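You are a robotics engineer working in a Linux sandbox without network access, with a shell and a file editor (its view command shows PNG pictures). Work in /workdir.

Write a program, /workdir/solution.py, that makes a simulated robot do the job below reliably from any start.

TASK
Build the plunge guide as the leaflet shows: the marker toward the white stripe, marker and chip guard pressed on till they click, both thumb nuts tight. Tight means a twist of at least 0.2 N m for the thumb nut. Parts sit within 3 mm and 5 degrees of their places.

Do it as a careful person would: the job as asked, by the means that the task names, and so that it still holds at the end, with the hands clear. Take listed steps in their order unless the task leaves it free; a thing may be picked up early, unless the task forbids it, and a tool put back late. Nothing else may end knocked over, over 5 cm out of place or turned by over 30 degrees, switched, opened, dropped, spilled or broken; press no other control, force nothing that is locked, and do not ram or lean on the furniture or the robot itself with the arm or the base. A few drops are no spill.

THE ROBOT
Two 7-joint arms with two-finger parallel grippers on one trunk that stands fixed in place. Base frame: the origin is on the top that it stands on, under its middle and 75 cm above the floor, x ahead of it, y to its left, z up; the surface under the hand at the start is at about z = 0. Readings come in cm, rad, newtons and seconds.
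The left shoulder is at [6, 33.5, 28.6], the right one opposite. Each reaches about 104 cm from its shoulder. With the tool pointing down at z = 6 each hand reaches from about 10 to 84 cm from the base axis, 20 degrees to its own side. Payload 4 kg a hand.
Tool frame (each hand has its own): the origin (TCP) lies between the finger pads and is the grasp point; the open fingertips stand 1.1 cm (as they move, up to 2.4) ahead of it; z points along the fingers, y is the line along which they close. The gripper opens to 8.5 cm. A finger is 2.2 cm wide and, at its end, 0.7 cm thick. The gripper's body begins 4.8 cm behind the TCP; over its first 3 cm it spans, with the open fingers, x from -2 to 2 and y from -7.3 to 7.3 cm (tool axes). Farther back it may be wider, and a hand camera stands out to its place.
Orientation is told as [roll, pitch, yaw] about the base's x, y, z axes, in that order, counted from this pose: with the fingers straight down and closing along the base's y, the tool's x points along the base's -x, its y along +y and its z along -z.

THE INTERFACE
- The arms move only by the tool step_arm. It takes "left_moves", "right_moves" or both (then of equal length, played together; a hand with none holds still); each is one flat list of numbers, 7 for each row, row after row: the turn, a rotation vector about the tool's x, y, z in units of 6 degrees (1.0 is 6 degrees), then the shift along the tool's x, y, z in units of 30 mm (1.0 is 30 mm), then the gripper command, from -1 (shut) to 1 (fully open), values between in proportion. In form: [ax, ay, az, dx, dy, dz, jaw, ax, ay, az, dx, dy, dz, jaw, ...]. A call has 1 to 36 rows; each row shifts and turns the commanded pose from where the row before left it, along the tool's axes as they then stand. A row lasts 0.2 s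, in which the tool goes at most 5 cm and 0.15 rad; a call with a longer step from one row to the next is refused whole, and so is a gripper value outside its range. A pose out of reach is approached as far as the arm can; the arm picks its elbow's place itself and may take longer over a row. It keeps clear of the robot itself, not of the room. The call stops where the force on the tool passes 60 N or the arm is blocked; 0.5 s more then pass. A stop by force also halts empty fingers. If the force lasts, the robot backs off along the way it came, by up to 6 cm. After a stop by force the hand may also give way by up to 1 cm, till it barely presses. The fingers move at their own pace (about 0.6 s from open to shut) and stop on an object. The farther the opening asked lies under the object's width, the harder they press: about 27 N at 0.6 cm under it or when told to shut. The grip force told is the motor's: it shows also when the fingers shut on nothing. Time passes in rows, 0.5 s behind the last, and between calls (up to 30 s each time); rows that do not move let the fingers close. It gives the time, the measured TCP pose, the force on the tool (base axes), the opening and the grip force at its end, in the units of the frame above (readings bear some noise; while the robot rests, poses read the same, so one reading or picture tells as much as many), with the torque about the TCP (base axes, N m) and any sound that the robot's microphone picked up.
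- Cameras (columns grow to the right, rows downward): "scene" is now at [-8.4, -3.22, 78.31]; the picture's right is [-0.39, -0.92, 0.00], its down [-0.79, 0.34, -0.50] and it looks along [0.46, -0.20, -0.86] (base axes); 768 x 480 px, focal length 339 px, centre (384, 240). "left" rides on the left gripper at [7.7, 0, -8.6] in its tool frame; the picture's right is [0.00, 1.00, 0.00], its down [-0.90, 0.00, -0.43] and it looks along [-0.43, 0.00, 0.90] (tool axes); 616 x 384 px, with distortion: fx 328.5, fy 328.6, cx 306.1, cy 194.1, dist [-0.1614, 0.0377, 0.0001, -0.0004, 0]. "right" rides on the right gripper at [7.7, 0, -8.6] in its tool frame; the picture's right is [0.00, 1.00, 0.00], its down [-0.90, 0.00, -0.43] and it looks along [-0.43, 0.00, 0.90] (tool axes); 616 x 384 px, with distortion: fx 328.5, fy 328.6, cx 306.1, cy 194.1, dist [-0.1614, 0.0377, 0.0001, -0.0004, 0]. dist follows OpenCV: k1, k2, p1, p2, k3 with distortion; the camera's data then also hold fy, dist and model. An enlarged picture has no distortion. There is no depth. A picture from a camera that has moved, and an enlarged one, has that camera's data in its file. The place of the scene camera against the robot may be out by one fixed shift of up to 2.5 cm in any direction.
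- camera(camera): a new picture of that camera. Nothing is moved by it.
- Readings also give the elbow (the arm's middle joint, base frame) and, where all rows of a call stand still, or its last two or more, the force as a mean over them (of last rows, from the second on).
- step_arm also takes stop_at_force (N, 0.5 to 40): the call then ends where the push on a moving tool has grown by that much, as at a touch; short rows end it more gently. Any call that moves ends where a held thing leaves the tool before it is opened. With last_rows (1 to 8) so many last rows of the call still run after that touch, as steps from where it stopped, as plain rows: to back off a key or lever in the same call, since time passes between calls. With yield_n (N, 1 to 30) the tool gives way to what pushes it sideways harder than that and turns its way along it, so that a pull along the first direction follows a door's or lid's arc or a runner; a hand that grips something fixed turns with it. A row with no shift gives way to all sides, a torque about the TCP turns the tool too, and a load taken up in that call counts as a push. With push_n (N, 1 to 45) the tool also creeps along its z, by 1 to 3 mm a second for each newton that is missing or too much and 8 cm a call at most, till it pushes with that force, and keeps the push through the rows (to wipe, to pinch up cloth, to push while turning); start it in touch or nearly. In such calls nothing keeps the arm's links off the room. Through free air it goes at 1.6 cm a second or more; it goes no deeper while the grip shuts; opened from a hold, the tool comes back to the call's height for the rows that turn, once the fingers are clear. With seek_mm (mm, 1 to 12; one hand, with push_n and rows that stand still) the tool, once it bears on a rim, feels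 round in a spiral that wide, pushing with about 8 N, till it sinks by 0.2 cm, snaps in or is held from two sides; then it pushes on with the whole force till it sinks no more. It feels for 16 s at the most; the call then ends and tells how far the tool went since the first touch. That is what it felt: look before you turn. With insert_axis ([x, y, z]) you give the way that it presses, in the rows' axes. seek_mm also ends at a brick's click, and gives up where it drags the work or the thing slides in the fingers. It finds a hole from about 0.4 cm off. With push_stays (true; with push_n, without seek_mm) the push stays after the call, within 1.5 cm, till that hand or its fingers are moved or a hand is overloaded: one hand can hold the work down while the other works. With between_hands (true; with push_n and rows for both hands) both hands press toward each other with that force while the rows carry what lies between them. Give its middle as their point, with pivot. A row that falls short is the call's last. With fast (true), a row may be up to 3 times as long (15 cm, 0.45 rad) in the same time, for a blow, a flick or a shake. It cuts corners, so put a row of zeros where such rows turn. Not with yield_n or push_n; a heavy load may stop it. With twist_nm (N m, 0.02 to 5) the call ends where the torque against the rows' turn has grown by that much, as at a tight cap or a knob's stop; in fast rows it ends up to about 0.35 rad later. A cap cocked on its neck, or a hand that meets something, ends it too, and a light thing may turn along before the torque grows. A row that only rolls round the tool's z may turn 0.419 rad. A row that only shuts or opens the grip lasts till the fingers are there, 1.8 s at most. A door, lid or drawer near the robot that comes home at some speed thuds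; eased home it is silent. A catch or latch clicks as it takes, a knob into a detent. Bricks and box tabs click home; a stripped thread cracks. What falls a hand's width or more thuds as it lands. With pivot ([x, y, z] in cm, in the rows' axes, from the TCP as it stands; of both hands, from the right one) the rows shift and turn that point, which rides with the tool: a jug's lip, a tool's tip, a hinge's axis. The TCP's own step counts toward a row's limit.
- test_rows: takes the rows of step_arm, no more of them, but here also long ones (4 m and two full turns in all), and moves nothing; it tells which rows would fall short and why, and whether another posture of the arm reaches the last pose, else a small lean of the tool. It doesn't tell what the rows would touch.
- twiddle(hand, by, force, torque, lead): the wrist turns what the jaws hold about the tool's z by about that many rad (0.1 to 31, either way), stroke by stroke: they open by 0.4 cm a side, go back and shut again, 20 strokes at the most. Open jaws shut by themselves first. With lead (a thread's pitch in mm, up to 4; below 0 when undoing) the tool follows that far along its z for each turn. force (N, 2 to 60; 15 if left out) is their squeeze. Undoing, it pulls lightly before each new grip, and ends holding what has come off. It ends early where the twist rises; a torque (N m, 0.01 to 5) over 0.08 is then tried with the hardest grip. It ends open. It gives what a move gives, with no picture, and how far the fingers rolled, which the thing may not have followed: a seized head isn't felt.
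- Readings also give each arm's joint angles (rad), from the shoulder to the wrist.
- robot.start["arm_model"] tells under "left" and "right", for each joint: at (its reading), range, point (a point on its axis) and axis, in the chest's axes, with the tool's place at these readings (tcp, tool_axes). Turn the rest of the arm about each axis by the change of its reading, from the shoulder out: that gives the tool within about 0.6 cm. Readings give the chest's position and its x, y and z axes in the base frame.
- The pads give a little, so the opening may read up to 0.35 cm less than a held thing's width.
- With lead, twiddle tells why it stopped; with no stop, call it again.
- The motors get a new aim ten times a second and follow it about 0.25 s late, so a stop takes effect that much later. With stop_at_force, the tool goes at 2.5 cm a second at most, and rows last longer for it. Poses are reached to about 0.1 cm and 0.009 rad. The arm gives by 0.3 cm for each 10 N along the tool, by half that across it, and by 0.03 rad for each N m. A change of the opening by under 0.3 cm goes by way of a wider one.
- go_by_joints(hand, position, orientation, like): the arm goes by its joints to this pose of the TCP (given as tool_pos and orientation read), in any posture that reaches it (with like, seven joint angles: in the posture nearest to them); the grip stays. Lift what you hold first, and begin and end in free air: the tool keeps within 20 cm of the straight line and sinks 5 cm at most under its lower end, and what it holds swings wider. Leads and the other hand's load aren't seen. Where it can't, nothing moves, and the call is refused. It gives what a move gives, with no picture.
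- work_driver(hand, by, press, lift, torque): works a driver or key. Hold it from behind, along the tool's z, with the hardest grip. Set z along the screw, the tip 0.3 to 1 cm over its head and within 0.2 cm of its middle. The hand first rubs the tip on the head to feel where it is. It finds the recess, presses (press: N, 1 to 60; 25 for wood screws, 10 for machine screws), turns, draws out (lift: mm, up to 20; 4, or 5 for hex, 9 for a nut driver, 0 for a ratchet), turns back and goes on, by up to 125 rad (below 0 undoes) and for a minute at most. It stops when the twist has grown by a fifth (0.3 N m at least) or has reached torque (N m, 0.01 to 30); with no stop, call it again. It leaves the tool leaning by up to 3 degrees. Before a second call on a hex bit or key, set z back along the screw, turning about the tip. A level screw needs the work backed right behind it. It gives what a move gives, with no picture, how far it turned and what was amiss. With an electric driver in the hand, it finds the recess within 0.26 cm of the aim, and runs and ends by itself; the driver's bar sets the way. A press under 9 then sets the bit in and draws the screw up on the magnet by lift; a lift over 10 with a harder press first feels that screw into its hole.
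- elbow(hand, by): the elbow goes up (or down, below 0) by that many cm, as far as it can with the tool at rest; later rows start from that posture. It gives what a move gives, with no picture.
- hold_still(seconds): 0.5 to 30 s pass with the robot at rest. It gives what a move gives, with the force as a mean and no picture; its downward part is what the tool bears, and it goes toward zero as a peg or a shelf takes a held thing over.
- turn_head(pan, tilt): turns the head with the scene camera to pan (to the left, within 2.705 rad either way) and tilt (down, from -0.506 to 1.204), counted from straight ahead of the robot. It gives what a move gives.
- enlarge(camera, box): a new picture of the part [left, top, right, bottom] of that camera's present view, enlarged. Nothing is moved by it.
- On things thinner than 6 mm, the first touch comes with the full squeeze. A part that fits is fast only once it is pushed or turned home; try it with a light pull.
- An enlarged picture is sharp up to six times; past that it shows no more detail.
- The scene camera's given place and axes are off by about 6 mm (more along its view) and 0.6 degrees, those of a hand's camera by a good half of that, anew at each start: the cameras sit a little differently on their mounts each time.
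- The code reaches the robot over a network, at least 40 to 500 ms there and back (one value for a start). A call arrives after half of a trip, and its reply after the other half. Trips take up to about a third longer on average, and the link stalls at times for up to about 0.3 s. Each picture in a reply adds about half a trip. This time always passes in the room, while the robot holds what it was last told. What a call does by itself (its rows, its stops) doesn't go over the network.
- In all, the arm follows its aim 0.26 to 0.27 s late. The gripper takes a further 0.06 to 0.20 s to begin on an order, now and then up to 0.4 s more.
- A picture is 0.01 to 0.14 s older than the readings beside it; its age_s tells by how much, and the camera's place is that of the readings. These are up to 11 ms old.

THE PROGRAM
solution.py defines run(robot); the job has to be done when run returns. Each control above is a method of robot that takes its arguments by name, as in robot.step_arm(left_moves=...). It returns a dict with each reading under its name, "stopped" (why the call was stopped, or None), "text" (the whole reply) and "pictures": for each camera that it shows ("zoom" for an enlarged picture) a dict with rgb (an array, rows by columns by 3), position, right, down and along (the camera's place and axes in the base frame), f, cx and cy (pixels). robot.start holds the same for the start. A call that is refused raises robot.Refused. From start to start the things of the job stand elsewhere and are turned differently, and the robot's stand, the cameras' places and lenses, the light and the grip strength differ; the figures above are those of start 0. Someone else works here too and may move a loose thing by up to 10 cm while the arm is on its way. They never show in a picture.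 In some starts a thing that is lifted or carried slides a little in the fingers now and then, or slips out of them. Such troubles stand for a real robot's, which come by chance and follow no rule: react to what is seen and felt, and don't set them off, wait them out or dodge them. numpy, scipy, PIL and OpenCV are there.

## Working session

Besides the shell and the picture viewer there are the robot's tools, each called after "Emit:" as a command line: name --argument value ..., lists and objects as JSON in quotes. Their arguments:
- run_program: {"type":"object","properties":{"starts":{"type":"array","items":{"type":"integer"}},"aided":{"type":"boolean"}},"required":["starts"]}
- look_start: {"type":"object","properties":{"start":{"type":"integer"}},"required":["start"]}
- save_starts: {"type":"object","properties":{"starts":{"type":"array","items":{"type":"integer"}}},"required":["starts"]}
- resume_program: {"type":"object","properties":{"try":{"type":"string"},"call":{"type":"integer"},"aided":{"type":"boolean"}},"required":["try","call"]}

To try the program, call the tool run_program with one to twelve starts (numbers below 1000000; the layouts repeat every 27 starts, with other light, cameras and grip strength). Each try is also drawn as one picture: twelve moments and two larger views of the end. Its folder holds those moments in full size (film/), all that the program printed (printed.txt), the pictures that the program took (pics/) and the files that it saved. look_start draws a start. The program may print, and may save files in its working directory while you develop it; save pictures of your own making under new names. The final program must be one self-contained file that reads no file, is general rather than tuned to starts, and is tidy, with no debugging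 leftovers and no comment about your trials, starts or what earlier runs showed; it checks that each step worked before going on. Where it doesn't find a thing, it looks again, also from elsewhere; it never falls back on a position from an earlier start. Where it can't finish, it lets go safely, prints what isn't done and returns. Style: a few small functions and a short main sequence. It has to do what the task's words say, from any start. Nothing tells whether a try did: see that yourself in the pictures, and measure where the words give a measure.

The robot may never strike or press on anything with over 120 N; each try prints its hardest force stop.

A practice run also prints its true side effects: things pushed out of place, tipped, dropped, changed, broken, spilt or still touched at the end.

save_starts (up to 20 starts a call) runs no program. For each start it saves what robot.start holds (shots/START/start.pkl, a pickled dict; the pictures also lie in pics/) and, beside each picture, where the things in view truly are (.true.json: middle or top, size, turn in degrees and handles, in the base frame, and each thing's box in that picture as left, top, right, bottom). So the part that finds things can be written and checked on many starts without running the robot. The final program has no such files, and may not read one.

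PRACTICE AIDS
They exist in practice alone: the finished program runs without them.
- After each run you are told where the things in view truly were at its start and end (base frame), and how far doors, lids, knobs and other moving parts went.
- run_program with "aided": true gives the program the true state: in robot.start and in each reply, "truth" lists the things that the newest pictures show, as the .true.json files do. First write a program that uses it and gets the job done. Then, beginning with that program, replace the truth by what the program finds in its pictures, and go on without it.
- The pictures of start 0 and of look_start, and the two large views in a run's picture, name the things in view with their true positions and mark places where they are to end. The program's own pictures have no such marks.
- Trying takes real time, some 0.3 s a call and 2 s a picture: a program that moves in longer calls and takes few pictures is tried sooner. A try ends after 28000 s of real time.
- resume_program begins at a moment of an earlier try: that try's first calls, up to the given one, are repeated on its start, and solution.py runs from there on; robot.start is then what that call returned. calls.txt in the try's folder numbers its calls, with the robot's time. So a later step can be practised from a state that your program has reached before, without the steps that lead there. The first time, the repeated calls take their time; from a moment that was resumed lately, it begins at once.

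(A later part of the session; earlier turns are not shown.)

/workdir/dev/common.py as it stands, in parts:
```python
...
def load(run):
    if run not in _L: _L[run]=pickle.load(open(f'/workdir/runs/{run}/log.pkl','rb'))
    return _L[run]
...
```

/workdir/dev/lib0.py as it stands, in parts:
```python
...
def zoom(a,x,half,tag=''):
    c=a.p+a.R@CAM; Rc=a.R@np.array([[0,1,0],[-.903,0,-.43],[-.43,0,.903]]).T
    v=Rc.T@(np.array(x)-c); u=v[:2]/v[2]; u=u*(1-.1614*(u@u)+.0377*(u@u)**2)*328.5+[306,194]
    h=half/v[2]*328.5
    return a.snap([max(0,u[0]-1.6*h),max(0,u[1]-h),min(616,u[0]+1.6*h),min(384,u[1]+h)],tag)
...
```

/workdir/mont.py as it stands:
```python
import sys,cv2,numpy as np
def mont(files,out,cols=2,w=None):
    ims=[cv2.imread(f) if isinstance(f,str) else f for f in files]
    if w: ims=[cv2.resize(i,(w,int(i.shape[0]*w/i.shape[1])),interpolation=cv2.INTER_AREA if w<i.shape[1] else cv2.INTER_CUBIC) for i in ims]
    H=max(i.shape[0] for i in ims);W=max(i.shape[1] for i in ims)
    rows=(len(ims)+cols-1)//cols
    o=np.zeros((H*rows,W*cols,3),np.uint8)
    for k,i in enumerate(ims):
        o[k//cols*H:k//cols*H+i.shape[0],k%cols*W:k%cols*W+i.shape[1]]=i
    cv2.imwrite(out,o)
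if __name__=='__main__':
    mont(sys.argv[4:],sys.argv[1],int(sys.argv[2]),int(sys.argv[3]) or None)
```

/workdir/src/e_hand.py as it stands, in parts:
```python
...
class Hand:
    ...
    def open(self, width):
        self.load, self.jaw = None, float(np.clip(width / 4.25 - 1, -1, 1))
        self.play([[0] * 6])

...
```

View /tmp/a.png

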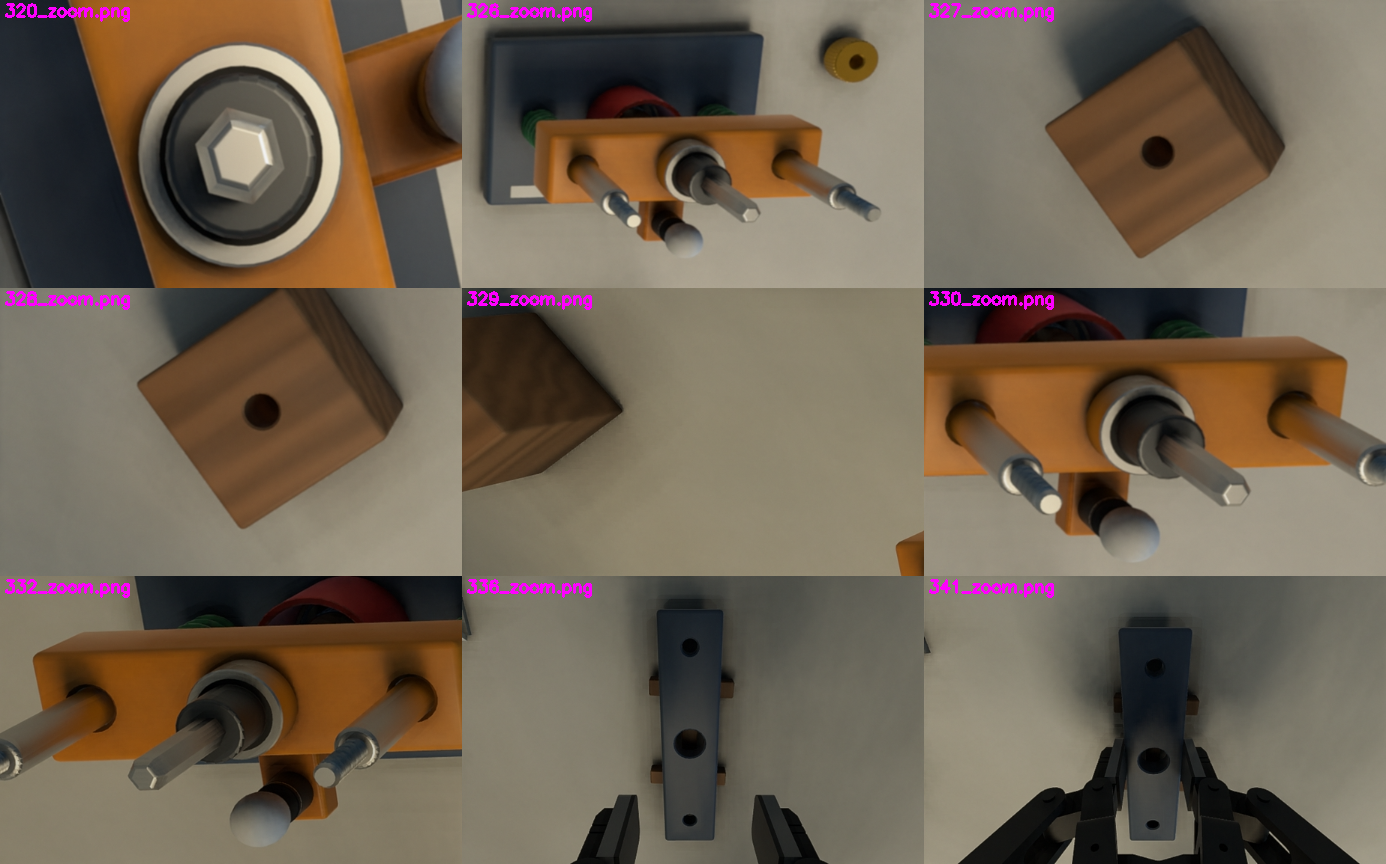

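```bash
cd /workdir && python3 - <<'E'
import glob,cv2,os,sys
sys.path.insert(0,'/workdir')
from mont import mont
fs=[f for f in sorted(glob.glob('/workdir/runs/032_start89/pics/*.png')) if 356<=int(os.path.basename(f).split('_')[0])<=410 and 'zoom' in f]
ims=[]
for f in fs[:12]:
    im=cv2.resize(cv2.imread(f),(462,288)); cv2.putText(im,os.path.basename(f),(4,16),0,.55,(255,0,255),2); ims.append(im)
mont(ims,'/tmp/a.png',3); print([os.path.basename(f) for f in fs])
E
```

```text
['358_zoom.png', '363_zoom.png', '368_zoom.png', '372_zoom.png', '374_zoom.png', '389_zoom.png', '390_zoom.png', '391_zoom.png', '392_zoom.png', '396_zoom.png', '397_zoom.png', '403_zoom.png', '409_zoom.png']
```

View /tmp/a.png

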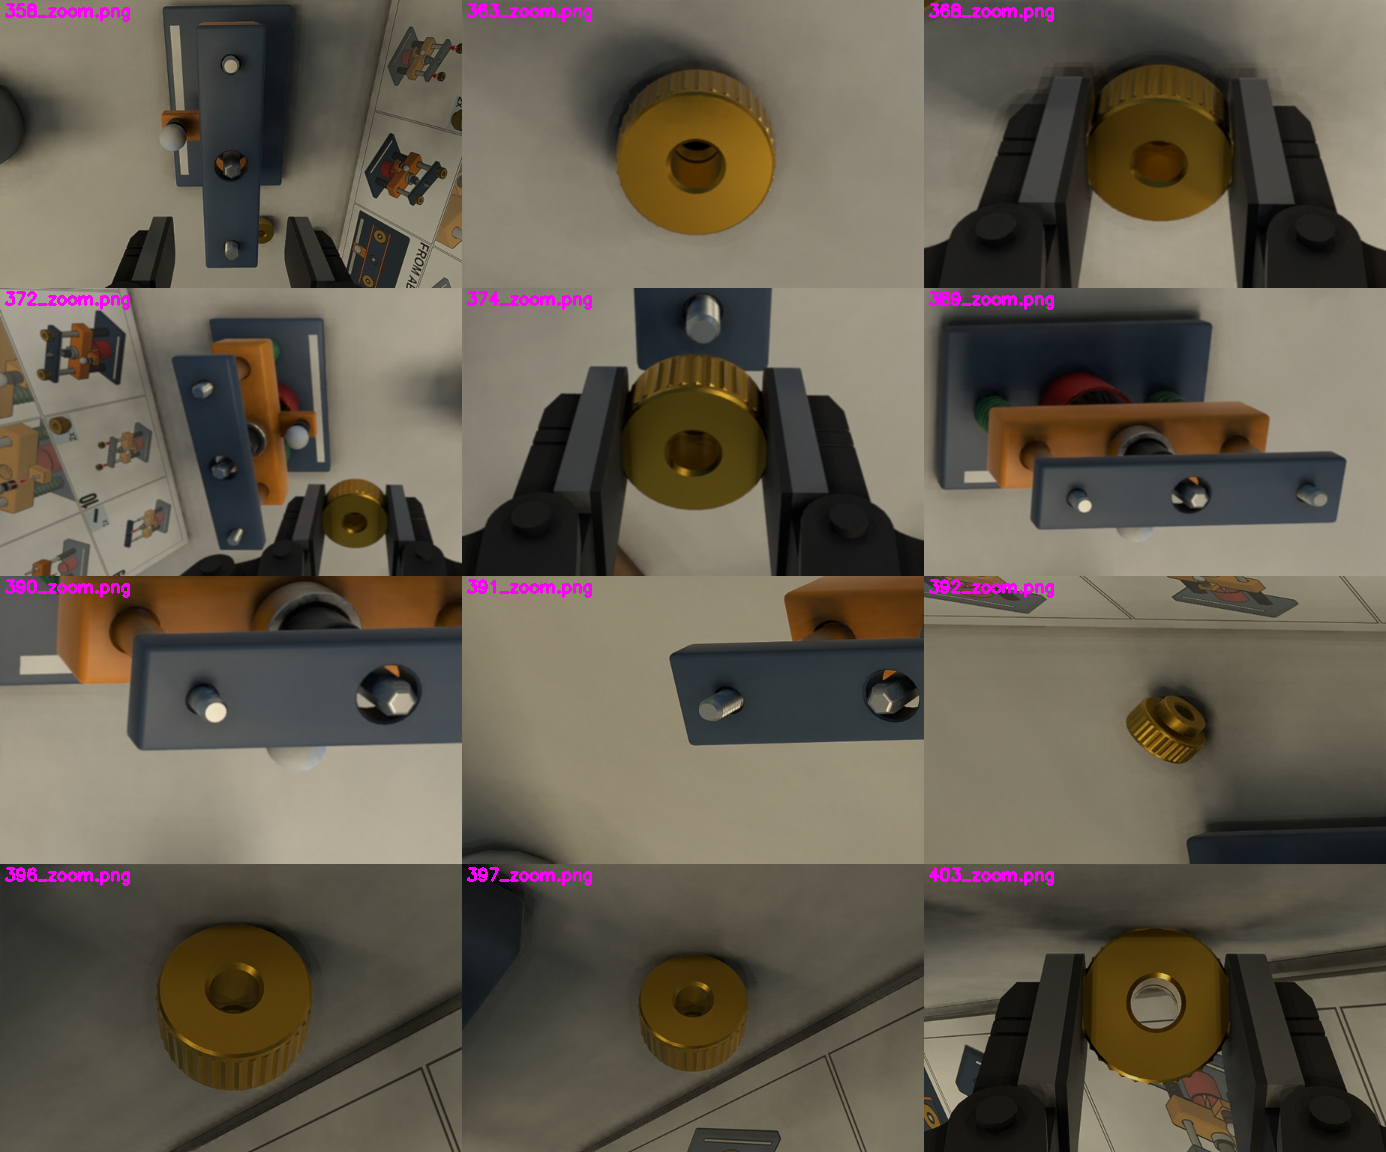

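Emit:
run_program --starts '[90,91,92,93,94,95,96,97,98,99,100,101]' --aided false

```text
start 90: the program ran to its end; ended at 1184 s after 518 calls; force stops 0; side effects: none; picture: runs/033_start90/film.png
truly, at the start (base frame, cm): plunge guide base middle [20.0, 19.5, 8.6], turned -70.0 degrees; drill bush middle [19.7, 33.3, 1.4], turned -107.0 degrees; green spring middle [32.1, 24.4, 2.8], turned -60.0 degrees; green spring middle [28.6, 36.4, 2.8], turned -50.0 degrees; guide carriage middle [12.1, -2.7, 1.5], turned -78.0 degrees; flanged bearing middle [21.4, 50.0, 1.2], turned -101.0 degrees; drill spindle middle [30.6, 49.6, 7.8], turned -71.0 degrees; guide bridge middle [13.2, -16.2, 1.6], turned 4.0 degrees; chip guard middle [21.7, 39.9, 1.7], turned -67.0 degrees; tracking marker middle [25.7, -15.2, 1.7], turned -89.0 degrees; thumb nut middle [21.7, 2.2, 0.9], turned -59.0 degrees; thumb nut middle [32.1, -2.0, 0.9], turned -52.0 degrees; spindle stand middle [30.7, 49.5, 3.0], turned -71.0 degrees; leaflet middle [52.0, 32.0, 13.3], turned -96.0 degrees
truly, at the end (base frame, cm): plunge guide base middle [20.0, 19.5, 8.6], turned -70.0 degrees; drill bush middle [20.1, 19.6, 1.8], turned -72.0 degrees; green spring middle [18.1, 24.7, 4.6], turned -100.0 degrees; green spring middle [21.9, 14.3, 4.6], turned -74.0 degrees; guide carriage middle [18.5, 19.0, 8.8], turned -70.0 degrees; flanged bearing middle [20.0, 19.6, 10.3], turned 174.0 degrees; drill spindle middle [20.0, 19.6, 9.7], turned -130.0 degrees; guide bridge middle [20.0, 19.6, 15.6], turned -70.0 degrees; chip guard middle [20.0, 19.5, 3.5], turned -91.0 degrees; tracking marker middle [16.3, 18.2, 10.2], turned -114.0 degrees; thumb nut middle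 [21.9, 14.4, 17.1], turned 19.0 degrees; thumb nut middle [18.2, 24.7, 17.1], turned -73.0 degrees
the carriage slipped out; looking again
the thumb nut slipped out; looking again
the thumb nut slipped out; looking again

start 91: the program ran to its end; ended at 1117 s after 399 calls; force stops 0; side effects: none; picture: runs/033_start91/film.png
truly, at the start (base frame, cm): plunge guide base middle [24.5, 7.8, 8.6], turned -91.0 degrees; drill bush middle [14.1, 13.3, 1.4], turned -112.0 degrees; green spring middle [30.6, 23.7, 2.8], turned -58.0 degrees; green spring middle [14.2, 21.4, 2.8], turned 17.0 degrees; guide carriage middle [12.4, -6.6, 1.5], turned -88.0 degrees; flanged bearing middle [17.2, 38.0, 1.2], turned -67.0 degrees; drill spindle middle [29.4, 41.3, 7.8], turned -83.0 degrees; guide bridge middle [36.0, -21.8, 1.6], turned -11.0 degrees; chip guard middle [23.7, 24.0, 1.7], turned -84.0 degrees; tracking marker middle [27.0, -27.9, 1.7], turned -59.0 degrees; thumb nut middle [29.1, -6.4, 0.9], turned -111.0 degrees; thumb nut middle [40.2, -9.5, 0.9], turned -63.0 degrees; spindle stand middle [29.4, 41.2, 3.0], turned -83.0 degrees; leaflet middle [51.8, 16.6, 13.3], turned -93.0 degrees; bridge rest middle [36.0, -21.8, 0.5], turned -13.0 degrees
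truly, at the end (base frame, cm): plunge guide base middle [24.5, 7.9, 8.6], turned -91.0 degrees; drill bush middle [24.5, 7.9, 1.8], turned -143.0 degrees; green spring middle [24.4, 2.4, 4.6], turned -47.0 degrees; green spring middle [24.5, 13.4, 4.6], turned 31.0 degrees; guide carriage middle [22.9, 7.9, 8.8], turned -91.0 degrees; flanged bearing middle [24.5, 7.9, 10.3], turned 90.0 degrees; drill spindle middle [24.5, 7.8, 9.7], turned -152.0 degrees; guide bridge middle [24.5, 7.9, 15.6], turned 89.0 degrees; chip guard middle [24.5, 7.9, 3.5], turned -84.0 degrees; tracking marker middle [20.5, 7.9, 10.2], turned 15.0 degrees; thumb nut middle [24.4, 2.4, 17.1], turned -98.0 degrees; thumb nut middle [24.5, 13.4, 17.1], turned 49.0 degrees
the spring slipped out; looking again
the spring slipped out; looking again

start 92: the program ran to its end; ended at 1556 s after 512 calls; force stops 0; side effects: none; picture: runs/033_start92/film.png
truly, at the start (base frame, cm): plunge guide base middle [7.4, -17.6, 8.6], turned -94.0 degrees; drill bush middle [-3.8, -15.3, 1.4], turned -118.0 degrees; green spring middle [9.9, -0.6, 2.8], turned -115.0 degrees; green spring middle [19.5, 1.6, 2.8], turned -60.0 degrees; guide carriage middle [-5.3, -35.5, 1.5], turned -85.0 degrees; flanged bearing middle [-5.2, 9.2, 1.2], turned -65.0 degrees; drill spindle middle [13.2, 17.9, 7.8], turned -105.0 degrees; guide bridge middle [5.4, -50.9, 1.6], turned 0.0 degrees; chip guard middle [10.6, 7.6, 1.7], turned -55.0 degrees; tracking marker middle [0.7, -58.9, 1.7], turned -101.0 degrees; thumb nut middle [17.3, -19.6, 0.9], turned -106.0 degrees; thumb nut middle [22.5, -27.4, 0.9], turned -79.0 degrees; leaflet middle [37.9, -29.9, 13.3], turned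 -87.0 degrees
truly, at the end (base frame, cm): plunge guide base middle [29.9, 4.4, 8.6], turned -90.0 degrees; drill bush middle [29.9, 4.4, 1.8], turned -60.0 degrees; green spring middle [29.9, -1.0, 4.6], turned -52.0 degrees; green spring middle [29.9, 9.9, 4.6], turned -42.0 degrees; guide carriage middle [28.3, 4.4, 8.8], turned -90.0 degrees; flanged bearing middle [30.0, 4.4, 10.3], turned 42.0 degrees; drill spindle middle [30.0, 4.4, 9.7], turned -120.0 degrees; guide bridge middle [29.9, 4.4, 15.6], turned 90.0 degrees; chip guard middle [29.9, 4.4, 3.5], turned -40.0 degrees; tracking marker middle [25.9, 4.4, 10.2], turned 4.0 degrees; thumb nut middle [29.9, -1.1, 17.1], turned 28.0 degrees; thumb nut middle [29.9, 9.9, 17.1], turned 51.0 degrees

start 93: the program ran to its end; ended at 895 s after 327 calls; force stops 0; side effects: none; picture: runs/033_start93/film.png
truly, at the start (base frame, cm): plunge guide base middle [25.1, 3.2, 8.6], turned -100.0 degrees; drill bush middle [14.8, 14.1, 1.4], turned -100.0 degrees; green spring middle [30.9, 18.1, 2.8], turned -88.0 degrees; green spring middle [26.8, 16.0, 2.8], turned 5.0 degrees; guide carriage middle [10.5, -13.9, 1.5], turned -66.0 degrees; flanged bearing middle [22.9, 33.3, 1.2], turned -129.0 degrees; drill spindle middle [36.3, 33.1, 7.8], turned -75.0 degrees; guide bridge middle [24.6, -29.1, 1.6], turned -26.0 degrees; chip guard middle [22.9, 25.0, 1.7], turned -99.0 degrees; tracking marker middle [19.5, -39.7, 1.7], turned -82.0 degrees; thumb nut middle [31.8, -10.5, 0.9], turned -59.0 degrees; thumb nut middle [32.2, -18.7, 0.9], turned -81.0 degrees; leaflet middle [53.0, -4.5, 13.3], turned -73.0 degrees; spindle stand middle [36.3, 33.0, 3.0], turned -75.0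 degrees; bridge rest middle [24.6, -29.1, 0.5], turned -28.0 degrees
truly, at the end (base frame, cm): plunge guide base middle [25.1, 3.2, 8.6], turned -100.0 degrees; drill bush middle [25.1, 3.2, 1.8], turned -139.0 degrees; green spring middle [24.1, -2.3, 4.6], turned -81.0 degrees; green spring middle [26.0, 8.6, 4.6], turned 16.0 degrees; guide carriage middle [23.5, 3.5, 8.8], turned -100.0 degrees; flanged bearing middle [25.1, 3.2, 10.3], turned -169.0 degrees; drill spindle middle [25.1, 3.2, 9.7], turned -143.0 degrees; guide bridge middle [25.1, 3.2, 15.6], turned -100.0 degrees; chip guard middle [25.1, 3.2, 3.5], turned -138.0 degrees; tracking marker middle [21.2, 3.9, 10.2], turned 28.0 degrees; thumb nut middle [24.2, -2.2, 17.1], turned -69.0 degrees; thumb nut middle [26.0, 8.6, 17.1], turned -89.0 degrees

start 94: the program ran to its end; ended at 1037 s after 393 calls; force stops 0; side effects: none; picture: runs/033_start94/film.png
truly, at the start (base frame, cm): plunge guide base middle [24.2, 10.8, 8.6], turned -87.0 degrees; drill bush middle [14.2, 16.5, 1.4], turned -75.0 degrees; green spring middle [25.7, 23.2, 2.8], turned -76.0 degrees; green spring middle [14.4, 29.2, 2.8], turned -54.0 degrees; guide carriage middle [13.0, -7.8, 1.5], turned -95.0 degrees; flanged bearing middle [19.5, 43.0, 1.2], turned -117.0 degrees; drill spindle middle [28.4, 36.6, 7.8], turned -89.0 degrees; guide bridge middle [17.2, -20.1, 1.6], turned 11.0 degrees; chip guard middle [29.6, 29.3, 1.7], turned -86.0 degrees; tracking marker middle [25.1, -27.8, 1.7], turned -121.0 degrees; thumb nut middle [24.2, -2.0, 0.9], turned -72.0 degrees; thumb nut middle [28.1, -16.8, 0.9], turned -121.0 degrees; leaflet middle [49.3, 11.1, 13.3], turned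 -74.0 degrees; spindle stand middle [28.4, 36.4, 3.0], turned -89.0 degrees; bridge rest middle [17.2, -20.1, 0.5], turned 9.0 degrees
truly, at the end (base frame, cm): plunge guide base middle [24.2, 10.7, 8.6], turned -87.0 degrees; drill bush middle [24.2, 10.7, 1.8], turned -71.0 degrees; green spring middle [24.4, 5.2, 4.6], turned -61.0 degrees; green spring middle [24.0, 16.2, 4.6], turned -41.0 degrees; guide carriage middle [22.6, 10.6, 8.8], turned -87.0 degrees; flanged bearing middle [24.3, 10.7, 10.3], turned -132.0 degrees; drill spindle middle [24.3, 10.7, 9.7], turned -147.0 degrees; guide bridge middle [24.2, 10.7, 15.6], turned -87.0 degrees; chip guard middle [24.2, 10.7, 3.5], turned 13.0 degrees; tracking marker middle [20.2, 10.5, 10.2], turned 136.0 degrees; thumb nut middle [24.4, 5.2, 17.1], turned -62.0 degrees; thumb nut middle [23.9, 16.2, 17.1], turned -115.0 degrees
the thumb nut slipped out; looking again

start 95: the program ran to its end; ended at 990 s after 367 calls; force stops 0; side effects: none; picture: runs/033_start95/film.png
truly, at the start (base frame, cm): plunge guide base middle [20.8, 4.8, 8.6], turned -78.0 degrees; drill bush middle [4.4, 12.7, 1.4], turned -74.0 degrees; green spring middle [30.9, 18.1, 2.8], turned -64.0 degrees; green spring middle [25.9, 20.7, 2.8], turned 7.0 degrees; guide carriage middle [8.7, -14.2, 1.5], turned -89.0 degrees; flanged bearing middle [4.6, 24.1, 1.2], turned -67.0 degrees; drill spindle middle [28.4, 36.8, 7.8], turned -87.0 degrees; guide bridge middle [20.2, -29.7, 1.6], turned -19.0 degrees; chip guard middle [14.2, 26.5, 1.7], turned -73.0 degrees; tracking marker middle [23.3, -39.6, 1.7], turned -67.0 degrees; thumb nut middle [31.5, -12.3, 0.9], turned -82.0 degrees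; thumb nut middle [24.9, -15.6, 0.9], turned -73.0 degrees; leaflet middle [48.1, -9.3, 13.3], turned -101.0 degrees; spindle stand middle [28.4, 36.7, 3.0], turned -87.0 degrees; bridge rest middle [20.2, -29.7, 0.5], turned -21.0 degrees
truly, at the end (base frame, cm): plunge guide base middle [20.8, 4.7, 8.6], turned -78.0 degrees; drill bush middle [20.8, 4.7, 1.8], turned -108.0 degrees; green spring middle [19.7, 10.1, 4.6], turned -57.0 degrees; green spring middle [21.9, -0.6, 4.6], turned -19.0 degrees; guide carriage middle [19.2, 4.4, 8.8], turned -78.0 degrees; flanged bearing middle [20.8, 4.7, 10.3], turned -26.0 degrees; drill spindle middle [20.8, 4.7, 9.7], turned -151.0 degrees; guide bridge middle [20.8, 4.7, 15.6], turned -79.0 degrees; chip guard middle [20.8, 4.7, 3.5], turned -46.0 degrees; tracking marker middle [16.9, 3.9, 10.2], turned 20.0 degrees; thumb nut middle [21.9, -0.6, 17.1], turned -122.0 degrees; thumb nut middle [19.7, 10.1, 17.1], turned -51.0 degrees

start 96: the program ran to its end; ended at 890 s after 364 calls; force stops 0; side effects: none; picture: runs/033_start96/film.png
truly, at the start (base frame, cm): plunge guide base middle [25.3, 10.6, 8.6], turned -89.0 degrees; drill bush middle [7.7, 13.9, 1.4], turned -65.0 degrees; green spring middle [27.0, 23.5, 2.8], turned -112.0 degrees; green spring middle [20.0, 23.4, 2.8], turned -9.0 degrees; guide carriage middle [12.8, -4.4, 1.5], turned -96.0 degrees; flanged bearing middle [16.7, 37.0, 1.2], turned -78.0 degrees; drill spindle middle [38.7, 38.8, 7.8], turned -54.0 degrees; guide bridge middle [24.4, -23.3, 1.6], turned -31.0 degrees; chip guard middle [24.4, 33.7, 1.7], turned -92.0 degrees; tracking marker middle [28.2, -33.1, 1.7], turned -106.0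 degrees; thumb nut middle [21.8, -0.9, 0.9], turned -93.0 degrees; thumb nut middle [25.8, -11.2, 0.9], turned -66.0 degrees; leaflet middle [49.6, 9.4, 13.3], turned -73.0 degrees; spindle stand middle [38.8, 38.7, 3.0], turned -54.0 degrees; bridge rest middle [24.4, -23.3, 0.5], turned -33.0 degrees
truly, at the end (base frame, cm): plunge guide base middle [25.3, 10.6, 8.6], turned -89.0 degrees; drill bush middle [25.3, 10.6, 1.8], turned -110.0 degrees; green spring middle [25.2, 16.2, 4.6], turned -120.0 degrees; green spring middle [25.4, 5.2, 4.6], turned -22.0 degrees; guide carriage middle [23.7, 10.6, 8.8], turned -89.0 degrees; flanged bearing middle [25.4, 10.6, 10.3], turned -4.0 degrees; drill spindle middle [25.4, 10.6, 9.7], turned -104.0 degrees; guide bridge middle [25.3, 10.6, 15.6], turned -89.0 degrees; chip guard middle [25.3, 10.6, 3.5], turned -121.0 degrees; tracking marker middle [21.3, 10.5, 10.2], turned -30.0 degrees; thumb nut middle [25.2, 16.1, 17.1], turned -81.0 degrees; thumb nut middle [25.4, 5.1, 17.1], turned -116.0 degrees
the spindle isn't seen in its place; looking again

start 97: the program ran to its end; ended at 1235 s after 467 calls; force stops 0; side effects: none; picture: runs/033_start97/film.png
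truly, at the start (base frame, cm): plunge guide base middle [21.9, 8.7, 8.6], turned -66.0 degrees; drill bush middle [16.7, 24.6, 1.4], turned -74.0 degrees; green spring middle [22.0, 22.5, 2.8], turned -93.0 degrees; green spring middle [29.6, 28.8, 2.8], turned -3.0 degrees; guide carriage middle [21.3, -10.7, 1.5], turned -85.0 degrees; drill spindle middle [27.2, 39.3, 7.8], turned -76.0 degrees; guide bridge middle [24.6, -24.5, 1.6], turned -1.0 degrees; chip guard middle [7.9, 21.9, 1.7], turned -101.0 degrees; tracking marker middle [13.1, -20.0, 1.7], turned -52.0 degrees; thumb nut middle [32.6, -4.7, 0.9], turned -87.0 degrees; thumb nut middle [37.9, -10.8, 0.9], turned -64.0 degrees; leaflet middle [48.2, 21.4, 13.3], turned -72.0 degrees; spindle stand middle [27.2, 39.2, 3.0], turned -76.0 degrees
truly, at the end (base frame, cm): plunge guide base middle [21.9, 8.7, 8.6], turned -66.0 degrees; drill bush middle [21.9, 8.7, 1.8], turned 120.0 degrees; green spring middle [19.7, 13.7, 4.6], turned -94.0 degrees; green spring middle [24.2, 3.6, 4.6], turned -4.0 degrees; guide carriage middle [20.5, 8.0, 8.8], turned -66.0 degrees; flanged bearing middle [21.9, 8.7, 10.3], turned 74.0 degrees; drill spindle middle [21.9, 8.7, 9.7], turned 159.0 degrees; guide bridge middle [21.9, 8.7, 15.6], turned -66.0 degrees; chip guard middle [21.9, 8.7, 3.5], turned -17.0 degrees; tracking marker middle [18.3, 7.0, 10.2], turned -163.0 degrees; thumb nut middle [24.2, 3.7, 17.1], turned -112.0 degrees; thumb nut middle [19.7, 13.7, 17.1], turned 47.0 degrees
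the drill bush slipped out; looking again
the spring slipped out; looking again

start 98: the program ran to its end; ended at 1144 s after 436 calls; force stops 0; side effects: none; picture: runs/033_start98/film.png
truly, at the start (base frame, cm): plunge guide base middle [26.7, 18.1, 8.6], turned -90.0 degrees; drill bush middle [14.3, 24.3, 1.4], turned -123.0 degrees; green spring middle [26.8, 31.4, 2.8], turned -98.0 degrees; green spring middle [20.0, 32.0, 2.8], turned -5.0 degrees; guide carriage middle [11.8, 2.7, 1.5], turned -97.0 degrees; flanged bearing middle [22.9, 50.9, 1.2], turned -69.0 degrees; drill spindle middle [35.1, 39.4, 7.8], turned -110.0 degrees; guide bridge middle [29.4, -12.9, 1.6], turned 1.0 degrees; chip guard middle [21.0, 43.6, 1.7], turned -71.0 degrees; tracking marker middle [26.3, -20.0, 1.7], turned -92.0 degrees; thumb nut middle [34.5, 1.1, 0.9], turned -101.0 degrees; thumb nut middle [40.0, -2.4, 0.9], turned -64.0 degrees; leaflet middle [54.5, 15.5, 13.3], turned -91.0 degrees; spindle stand middle [35.1, 39.3, 3.0], turned -110.0 degrees; bridge rest middle [29.4, -12.9, 0.5], turned -1.0 degrees
truly, at the end (base frame, cm): plunge guide base middle [26.7, 18.1, 8.6], turned -90.0 degrees; drill bush middle [26.7, 18.2, 1.8], turned 164.0 degrees; green spring middle [26.6, 23.6, 4.6], turned -87.0 degrees; green spring middle [26.7, 12.7, 4.6], turned 52.0 degrees; guide carriage middle [25.1, 18.1, 8.8], turned -90.0 degrees; flanged bearing middle [26.7, 18.1, 10.3], turned -172.0 degrees; drill spindle middle [26.7, 18.2, 9.7], turned -150.0 degrees; guide bridge middle [26.7, 18.1, 15.6], turned -90.0 degrees; chip guard middle [26.7, 18.1, 3.5], turned 34.0 degrees; tracking marker middle [22.7, 18.1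, 10.2], turned -16.0 degrees; thumb nut middle [26.7, 23.6, 17.1], turned -28.0 degrees; thumb nut middle [26.7, 12.6, 17.1], turned 9.0 degrees
the drill bush slipped out; looking again
the drill bush isn't well in the fingers; looking again

start 99: the program ran to its end; ended at 947 s after 351 calls; force stops 0; side effects: none; picture: runs/033_start99/film.png
truly, at the start (base frame, cm): plunge guide base middle [23.0, 9.4, 8.6], turned -113.0 degrees; drill bush middle [11.5, 17.6, 1.4], turned -99.0 degrees; green spring middle [34.8, 16.0, 2.8], turned -95.0 degrees; green spring middle [35.4, 28.7, 2.8], turned -36.0 degrees; guide carriage middle [19.5, -12.5, 1.5], turned -101.0 degrees; flanged bearing middle [24.5, 43.5, 1.2], turned -115.0 degrees; drill spindle middle [33.8, 38.3, 7.8], turned -94.0 degrees; guide bridge middle [32.3, -28.1, 1.6], turned 21.0 degrees; chip guard middle [19.0, 34.5, 1.7], turned -98.0 degrees; tracking marker middle [10.1, -24.1, 1.7], turned -75.0 degrees; thumb nut middle [35.7, 0.0, 0.9], turned -66.0 degrees; thumb nut middle [30.9, -14.1, 0.9], turned -75.0 degrees; leaflet middle [53.5, 8.1, 13.3], turned -95.0 degrees; spindle stand middle [33.8, 38.2, 3.0], turned -94.0 degrees
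truly, at the end (base frame, cm): plunge guide base middle [23.0, 9.4, 8.6], turned -113.0 degrees; drill bush middle [22.9, 9.4, 1.8], turned -151.0 degrees; green spring middle [20.8, 4.4, 4.6], turned -90.0 degrees; green spring middle [25.1, 14.5, 4.6], turned -39.0 degrees; guide carriage middle [21.5, 10.1, 8.8], turned -113.0 degrees; flanged bearing middle [22.9, 9.4, 10.3], turned 56.0 degrees; drill spindle middle [22.9, 9.4, 9.7], turned -174.0 degrees; guide bridge middle [23.0, 9.4, 15.6], turned 67.0 degrees; chip guard middle [23.0, 9.4, 3.5], turned -1.0 degrees; tracking marker middle [19.3, 11.0, 10.2], turned 51.0 degrees; thumb nut middle [20.8, 4.3, 17.1], turned -27.0 degrees; thumb nut middle [25.1, 14.5, 17.1], turned -98.0 degrees

start 100: the program ran to its end; ended at 949 s after 370 calls; force stops 0; side effects: none; picture: runs/033_start100/film.png
truly, at the start (base frame, cm): plunge guide base middle [21.2, 19.4, 8.6], turned -82.0 degrees; drill bush middle [20.4, 33.3, 1.4], turned -121.0 degrees; green spring middle [28.1, 32.0, 2.8], turned -101.0 degrees; green spring middle [37.7, 36.2, 2.8], turned -12.0 degrees; guide carriage middle [23.0, -2.9, 1.5], turned -89.0 degrees; drill spindle middle [34.5, 50.1, 7.8], turned -112.0 degrees; guide bridge middle [30.8, -15.0, 1.6], turned 0.0 degrees; chip guard middle [19.0, 44.2, 1.7], turned -114.0 degrees; tracking marker middle [20.0, -26.0, 1.7], turned -83.0 degrees; thumb nut middle [31.5, 10.2, 0.9], turned -114.0 degrees; thumb nut middle [36.1, -0.5, 0.9], turned -127.0 degrees; spindle stand middle [34.5, 50.0, 3.0], turned -112.0 degrees; leaflet middle [55.6, 22.4, 13.3], turned -91.0 degrees; bridge rest middle [30.8, -15.0, 0.5], turned -2.0 degrees
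truly, at the end (base frame, cm): plunge guide base middle [21.2, 19.4, 8.6], turned -82.0 degrees; drill bush middle [21.3, 19.4, 1.8], turned 172.0 degrees; green spring middle [21.9, 14.0, 4.6], turned -104.0 degrees; green spring middle [20.4, 24.9, 4.6], turned -57.0 degrees; guide carriage middle [19.7, 19.2, 8.8], turned -82.0 degrees; flanged bearing middle [21.2, 19.4, 10.3], turned 127.0 degrees; drill spindle middle [21.2, 19.4, 9.7], turned -172.0 degrees; guide bridge middle [21.3, 19.4, 15.6], turned 98.0 degrees; chip guard middle [21.2, 19.4, 3.5], turned -76.0 degrees; tracking marker middle [17.3, 18.9, 10.2], turned 74.0 degrees; thumb nut middle [20.5, 24.9, 17.1], turned -9.0 degrees; thumb nut middle [22.0, 14.0, 17.1], turned -47.0 degrees

start 101: the program ran to its end; ended at 915 s after 482 calls; force stops 0; side effects: none; picture: runs/033_start101/film.png
truly, at the start (base frame, cm): plunge guide base middle [26.9, -10.1, 8.6], turned -84.0 degrees; drill bush middle [14.2, -0.6, 1.4], turned -122.0 degrees; green spring middle [19.7, 4.9, 2.8], turned -60.0 degrees; green spring middle [26.1, 12.1, 2.8], turned -41.0 degrees; guide carriage middle [9.3, -16.6, 1.5], turned -128.0 degrees; flanged bearing middle [9.2, 15.5, 1.2], turned -126.0 degrees; drill spindle middle [28.3, 22.7, 7.8], turned -101.0 degrees; guide bridge middle [19.9, -33.7, 1.6], turned 36.0 degrees; chip guard middle [16.3, 11.4, 1.7], turned -91.0 degrees; tracking marker middle [26.9, -51.8, 1.7], turned -58.0 degrees; thumb nut middle [31.1, -26.0, 0.9], turned -99.0 degrees; thumb nut middle [36.7, -35.7, 0.9], turned -112.0 degrees; leaflet middle [49.3, -6.2, 13.3], turned -103.0 degrees; spindle stand middle [28.3, 22.6, 3.0], turned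 -101.0 degrees; bridge rest middle [19.9, -33.7, 0.5], turned 34.0 degrees
truly, at the end (base frame, cm): plunge guide base middle [26.9, -10.1, 8.6], turned -84.0 degrees; drill bush middle [26.9, -10.0, 1.8], turned -131.0 degrees; green spring middle [26.3, -4.7, 4.6], turned -84.0 degrees; green spring middle [27.6, -15.6, 4.6], turned -61.0 degrees; guide carriage middle [25.3, -10.3, 8.8], turned -84.0 degrees; flanged bearing middle [9.2, 15.5, 1.2], turned -126.0 degrees; drill spindle middle [28.3, 22.7, 7.8], turned -101.0 degrees; guide bridge middle [19.9, -33.7, 1.6], turned 36.0 degrees; chip guard middle [26.9, -10.1, 3.5], turned -116.0 degrees; tracking marker middle [0.8, -30.7, 0.9], turned 18.0 degrees; thumb nut middle [31.1, -26.0, 0.9], turned -99.0 degrees; thumb nut middle [36.7, -35.7, 0.9], turned -112.0 degrees
the marker slipped out; looking again
the marker slipped out; looking again
the fingers missed the marker; looking again
the marker slipped out; looking again
the fingers missed the marker; looking again
the marker slipped out; looking again
the marker isn't where it was; looking again
the fingers missed the marker; looking again
the fingers missed the marker; looking again
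no hand can take the marker to its place; looking again
no hand can take the marker to its place; looking again
no hand can take the marker to its place; looking again
no hand can take the marker to its place; looking again
the marker can't be fitted; not done: marker, bearing, spindle, bridge, thumb nut, thumb nut
```

```bash
cd /workdir && python3 - <<'E'
import glob,cv2,os,sys,json
import numpy as np
sys.path.insert(0,'/workdir')
from mont import mont
fs=sorted(glob.glob('/workdir/runs/033_start101/pics/*zoom.png'))
out=[]
for f in fs:
    d=json.load(open(f[:-4]+'.json')); p=np.array(d['position']); n=int(os.path.basename(f).split('_')[0])
    if n>140 and p[2]<33: out.append(f); print(n,p.round(1),np.round(d['along'],2))
ims=[]
for f in out[:30]:
    im=cv2.resize(cv2.imread(f),(308,192)); im=(255*(im/255)**.75).astype('u1'); cv2.putText(im,os.path.basename(f)[:-9],(4,16),0,.55,(255,0,255),2); ims.append(im)
mont(ims,'/tmp/a.png',5)
E
```

```text
146 [31.   1.1 30.5] [-0.27 -0.33 -0.9 ]
150 [29.9 18.9 22.9] [-0.22 -0.37 -0.9 ]
156 [29.8 18.8 15.2] [-0.21 -0.37 -0.9 ]
175 [32.3 -9.7 29.5] [-0.27 -0.33 -0.9 ]
183 [  5.7 -23.4  20.2] [ 0.26  0.34 -0.91]
188 [  5.8 -23.4  12.2] [ 0.27  0.33 -0.91]
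196 [ 27.6 -17.6  32.4] [-0.04  0.43 -0.9 ]
209 [ 27.7 -17.6  30.6] [-0.05  0.42 -0.91]
214 [ 32.1 -57.1  20. ] [-0.31  0.3  -0.9 ]
219 [ 32.2 -57.2  12. ] [-0.31  0.3  -0.9 ]
242 [ 36.2 -26.8  15.3] [-0.72  0.32 -0.61]
243 [ 36.2 -26.8  15.3] [-0.72  0.32 -0.61]
248 [ 36.4 -27.    7.2] [-0.72  0.32 -0.61]
274 [ 26.5 -30.1  17.7] [-0.03  0.68 -0.74]
275 [ 26.5 -30.1  17.7] [-0.03  0.68 -0.74]
302 [ 31.5 -31.3  14.3] [-0.34  0.8  -0.5 ]
303 [ 31.5 -31.3  14.3] [-0.34  0.8  -0.5 ]
307 [ 28.6 -32.   12.3] [-0.14  0.9  -0.41]
308 [ 28.6 -32.   12.4] [-0.14  0.9  -0.41]
314 [ 28.  -32.2   4.5] [-0.1   0.91 -0.41]
340 [ -9.6 -21.3  14.4] [ 0.68 -0.53 -0.5 ]
341 [ -9.6 -21.3  14.4] [ 0.68 -0.53 -0.5 ]
371 [ -6.  -17.6  14.5] [ 0.42 -0.76 -0.5 ]
372 [ -6.  -17.6  14.5] [ 0.42 -0.76 -0.5 ]
377 [ -5.7 -17.7   6.5] [ 0.42 -0.76 -0.5 ]
404 [ -6.4 -18.8  30.1] [ 0.52 -0.77 -0.36]
405 [ -6.4 -18.8  30.1] [ 0.52 -0.77 -0.36]
441 [-11.9 -25.3  14.3] [ 0.83 -0.24 -0.5 ]
442 [-11.8 -25.3  14.3] [ 0.83 -0.24 -0.5 ]
487 [-10.6 -22.9  14.5] [ 0.74 -0.45 -0.5 ]
488 [-10.6 -22.9  14.5] [ 0.73 -0.45 -0.5 ]
```

View /tmp/a.png

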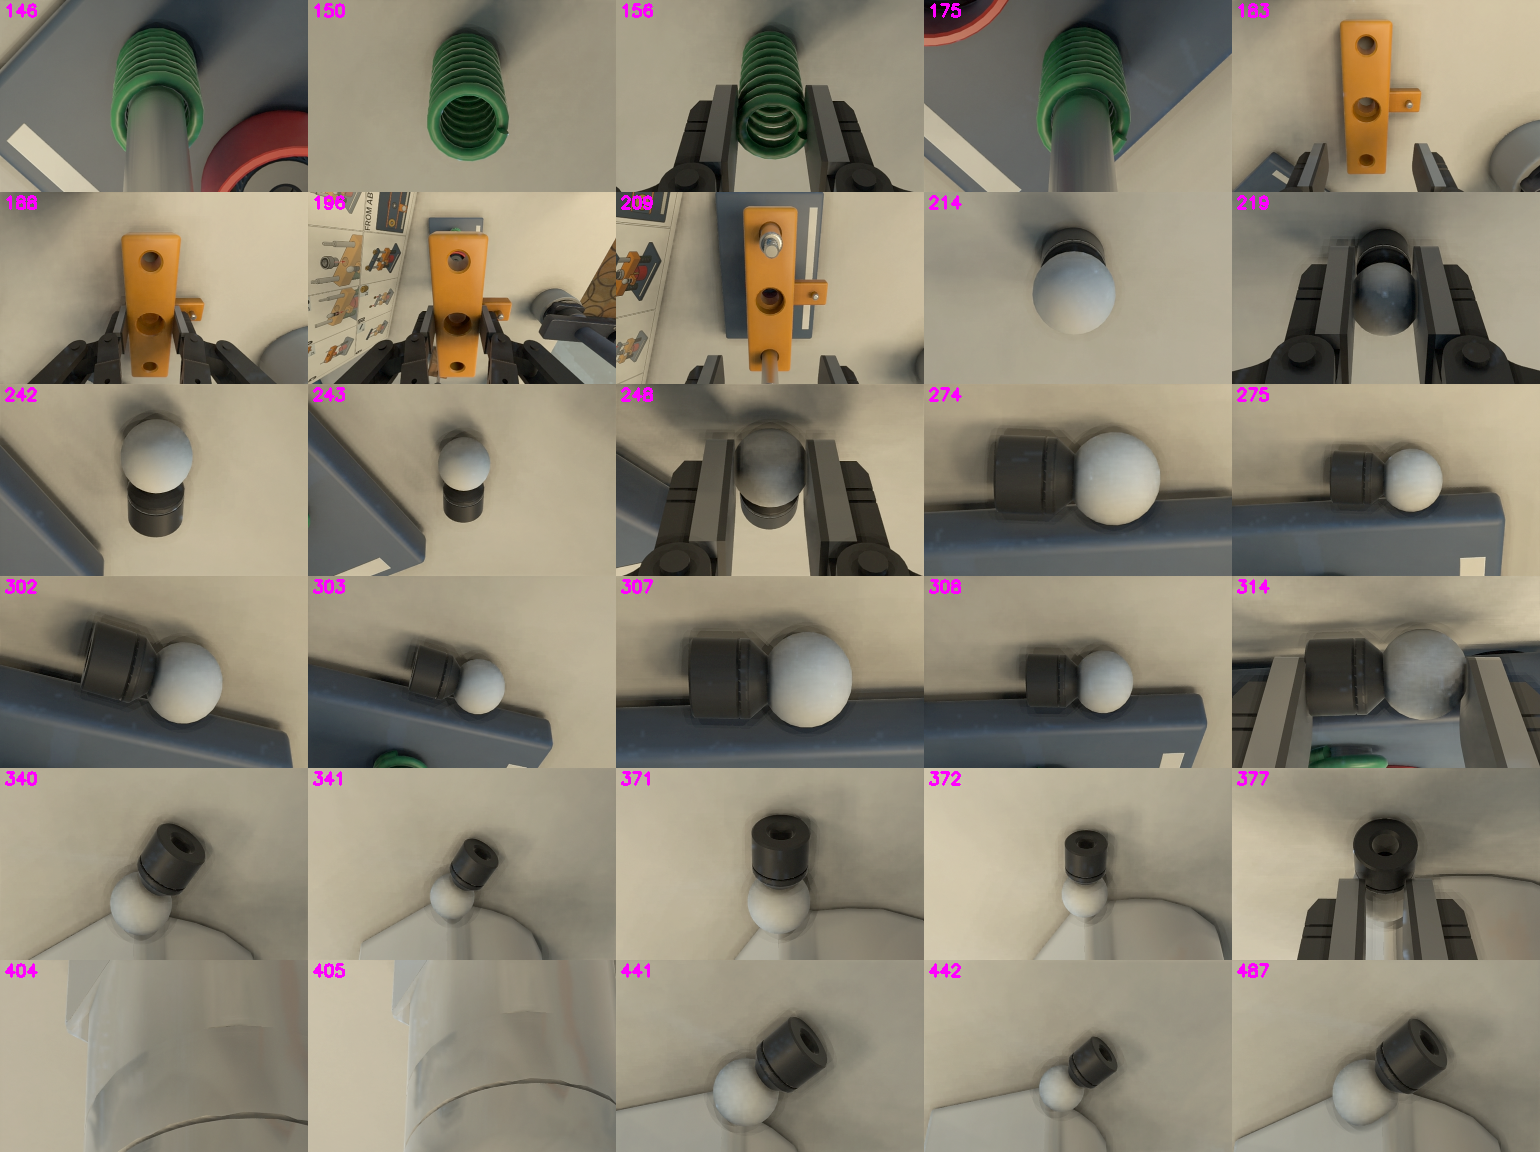

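View /workdir/runs/033_start101/film.png

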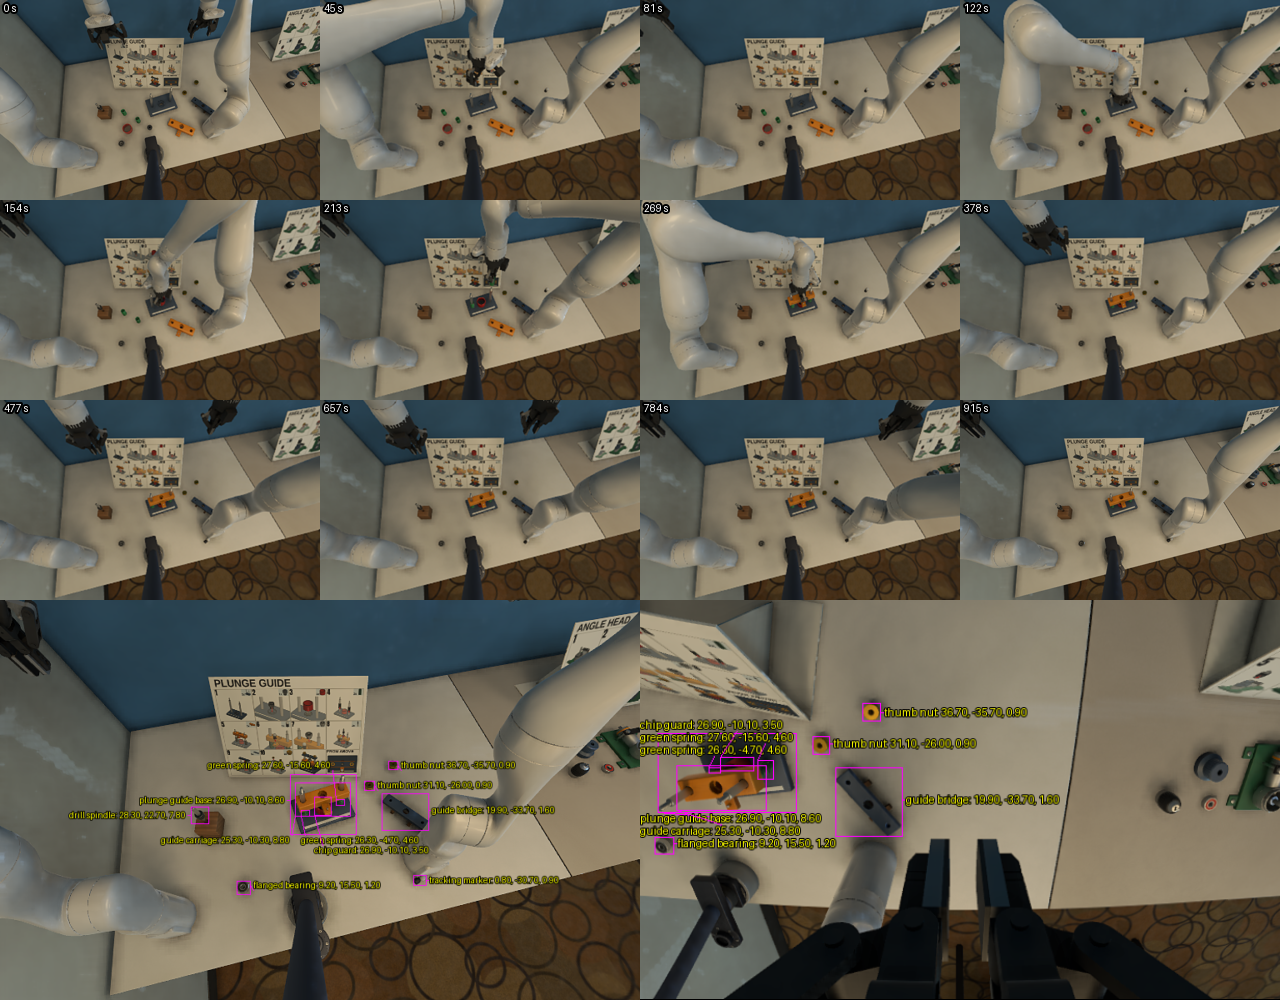

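```bash
cd /workdir && cmp solution.py runs/033_start101/solution.py && cmp solution.py runs/032_start78/solution.py && echo identical; grep -c "slipped out" runs/03[23]_start*/printed.txt | grep -v ":0"; cat runs/03[23]_start*/printed.txt | grep -c "not done"; for n in runs/03[23]_start*; do grep -q "not done" $n/printed.txt || cat $n/printed.txt; done | sed 's/; looking again//' | sort | uniq -c | cut -c1-120
```

```text
identical
runs/032_start82/printed.txt:3
runs/033_start101/printed.txt:4
runs/033_start90/printed.txt:3
runs/033_start91/printed.txt:2
runs/033_start94/printed.txt:1
runs/033_start97/printed.txt:2
runs/033_start98/printed.txt:1
1
      1 the bridge isn't seen in its place
      1 the carriage slipped out
      2 the chip guard slipped out
      1 the drill bush isn't well in the fingers
      2 the drill bush slipped out
      2 the fingers don't get down to the thumb nut
      2 the fingers missed the bearing
      1 the right arm stopped in row 7 (left hand): the arm was blocked (arm near the other arm); the commanded pose is 
      4 the spindle isn't seen in its place
      3 the spring slipped out
      1 the thumb nut doesn't go home
      1 the thumb nut isn't where it was
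      4 the thumb nut slipped out
```

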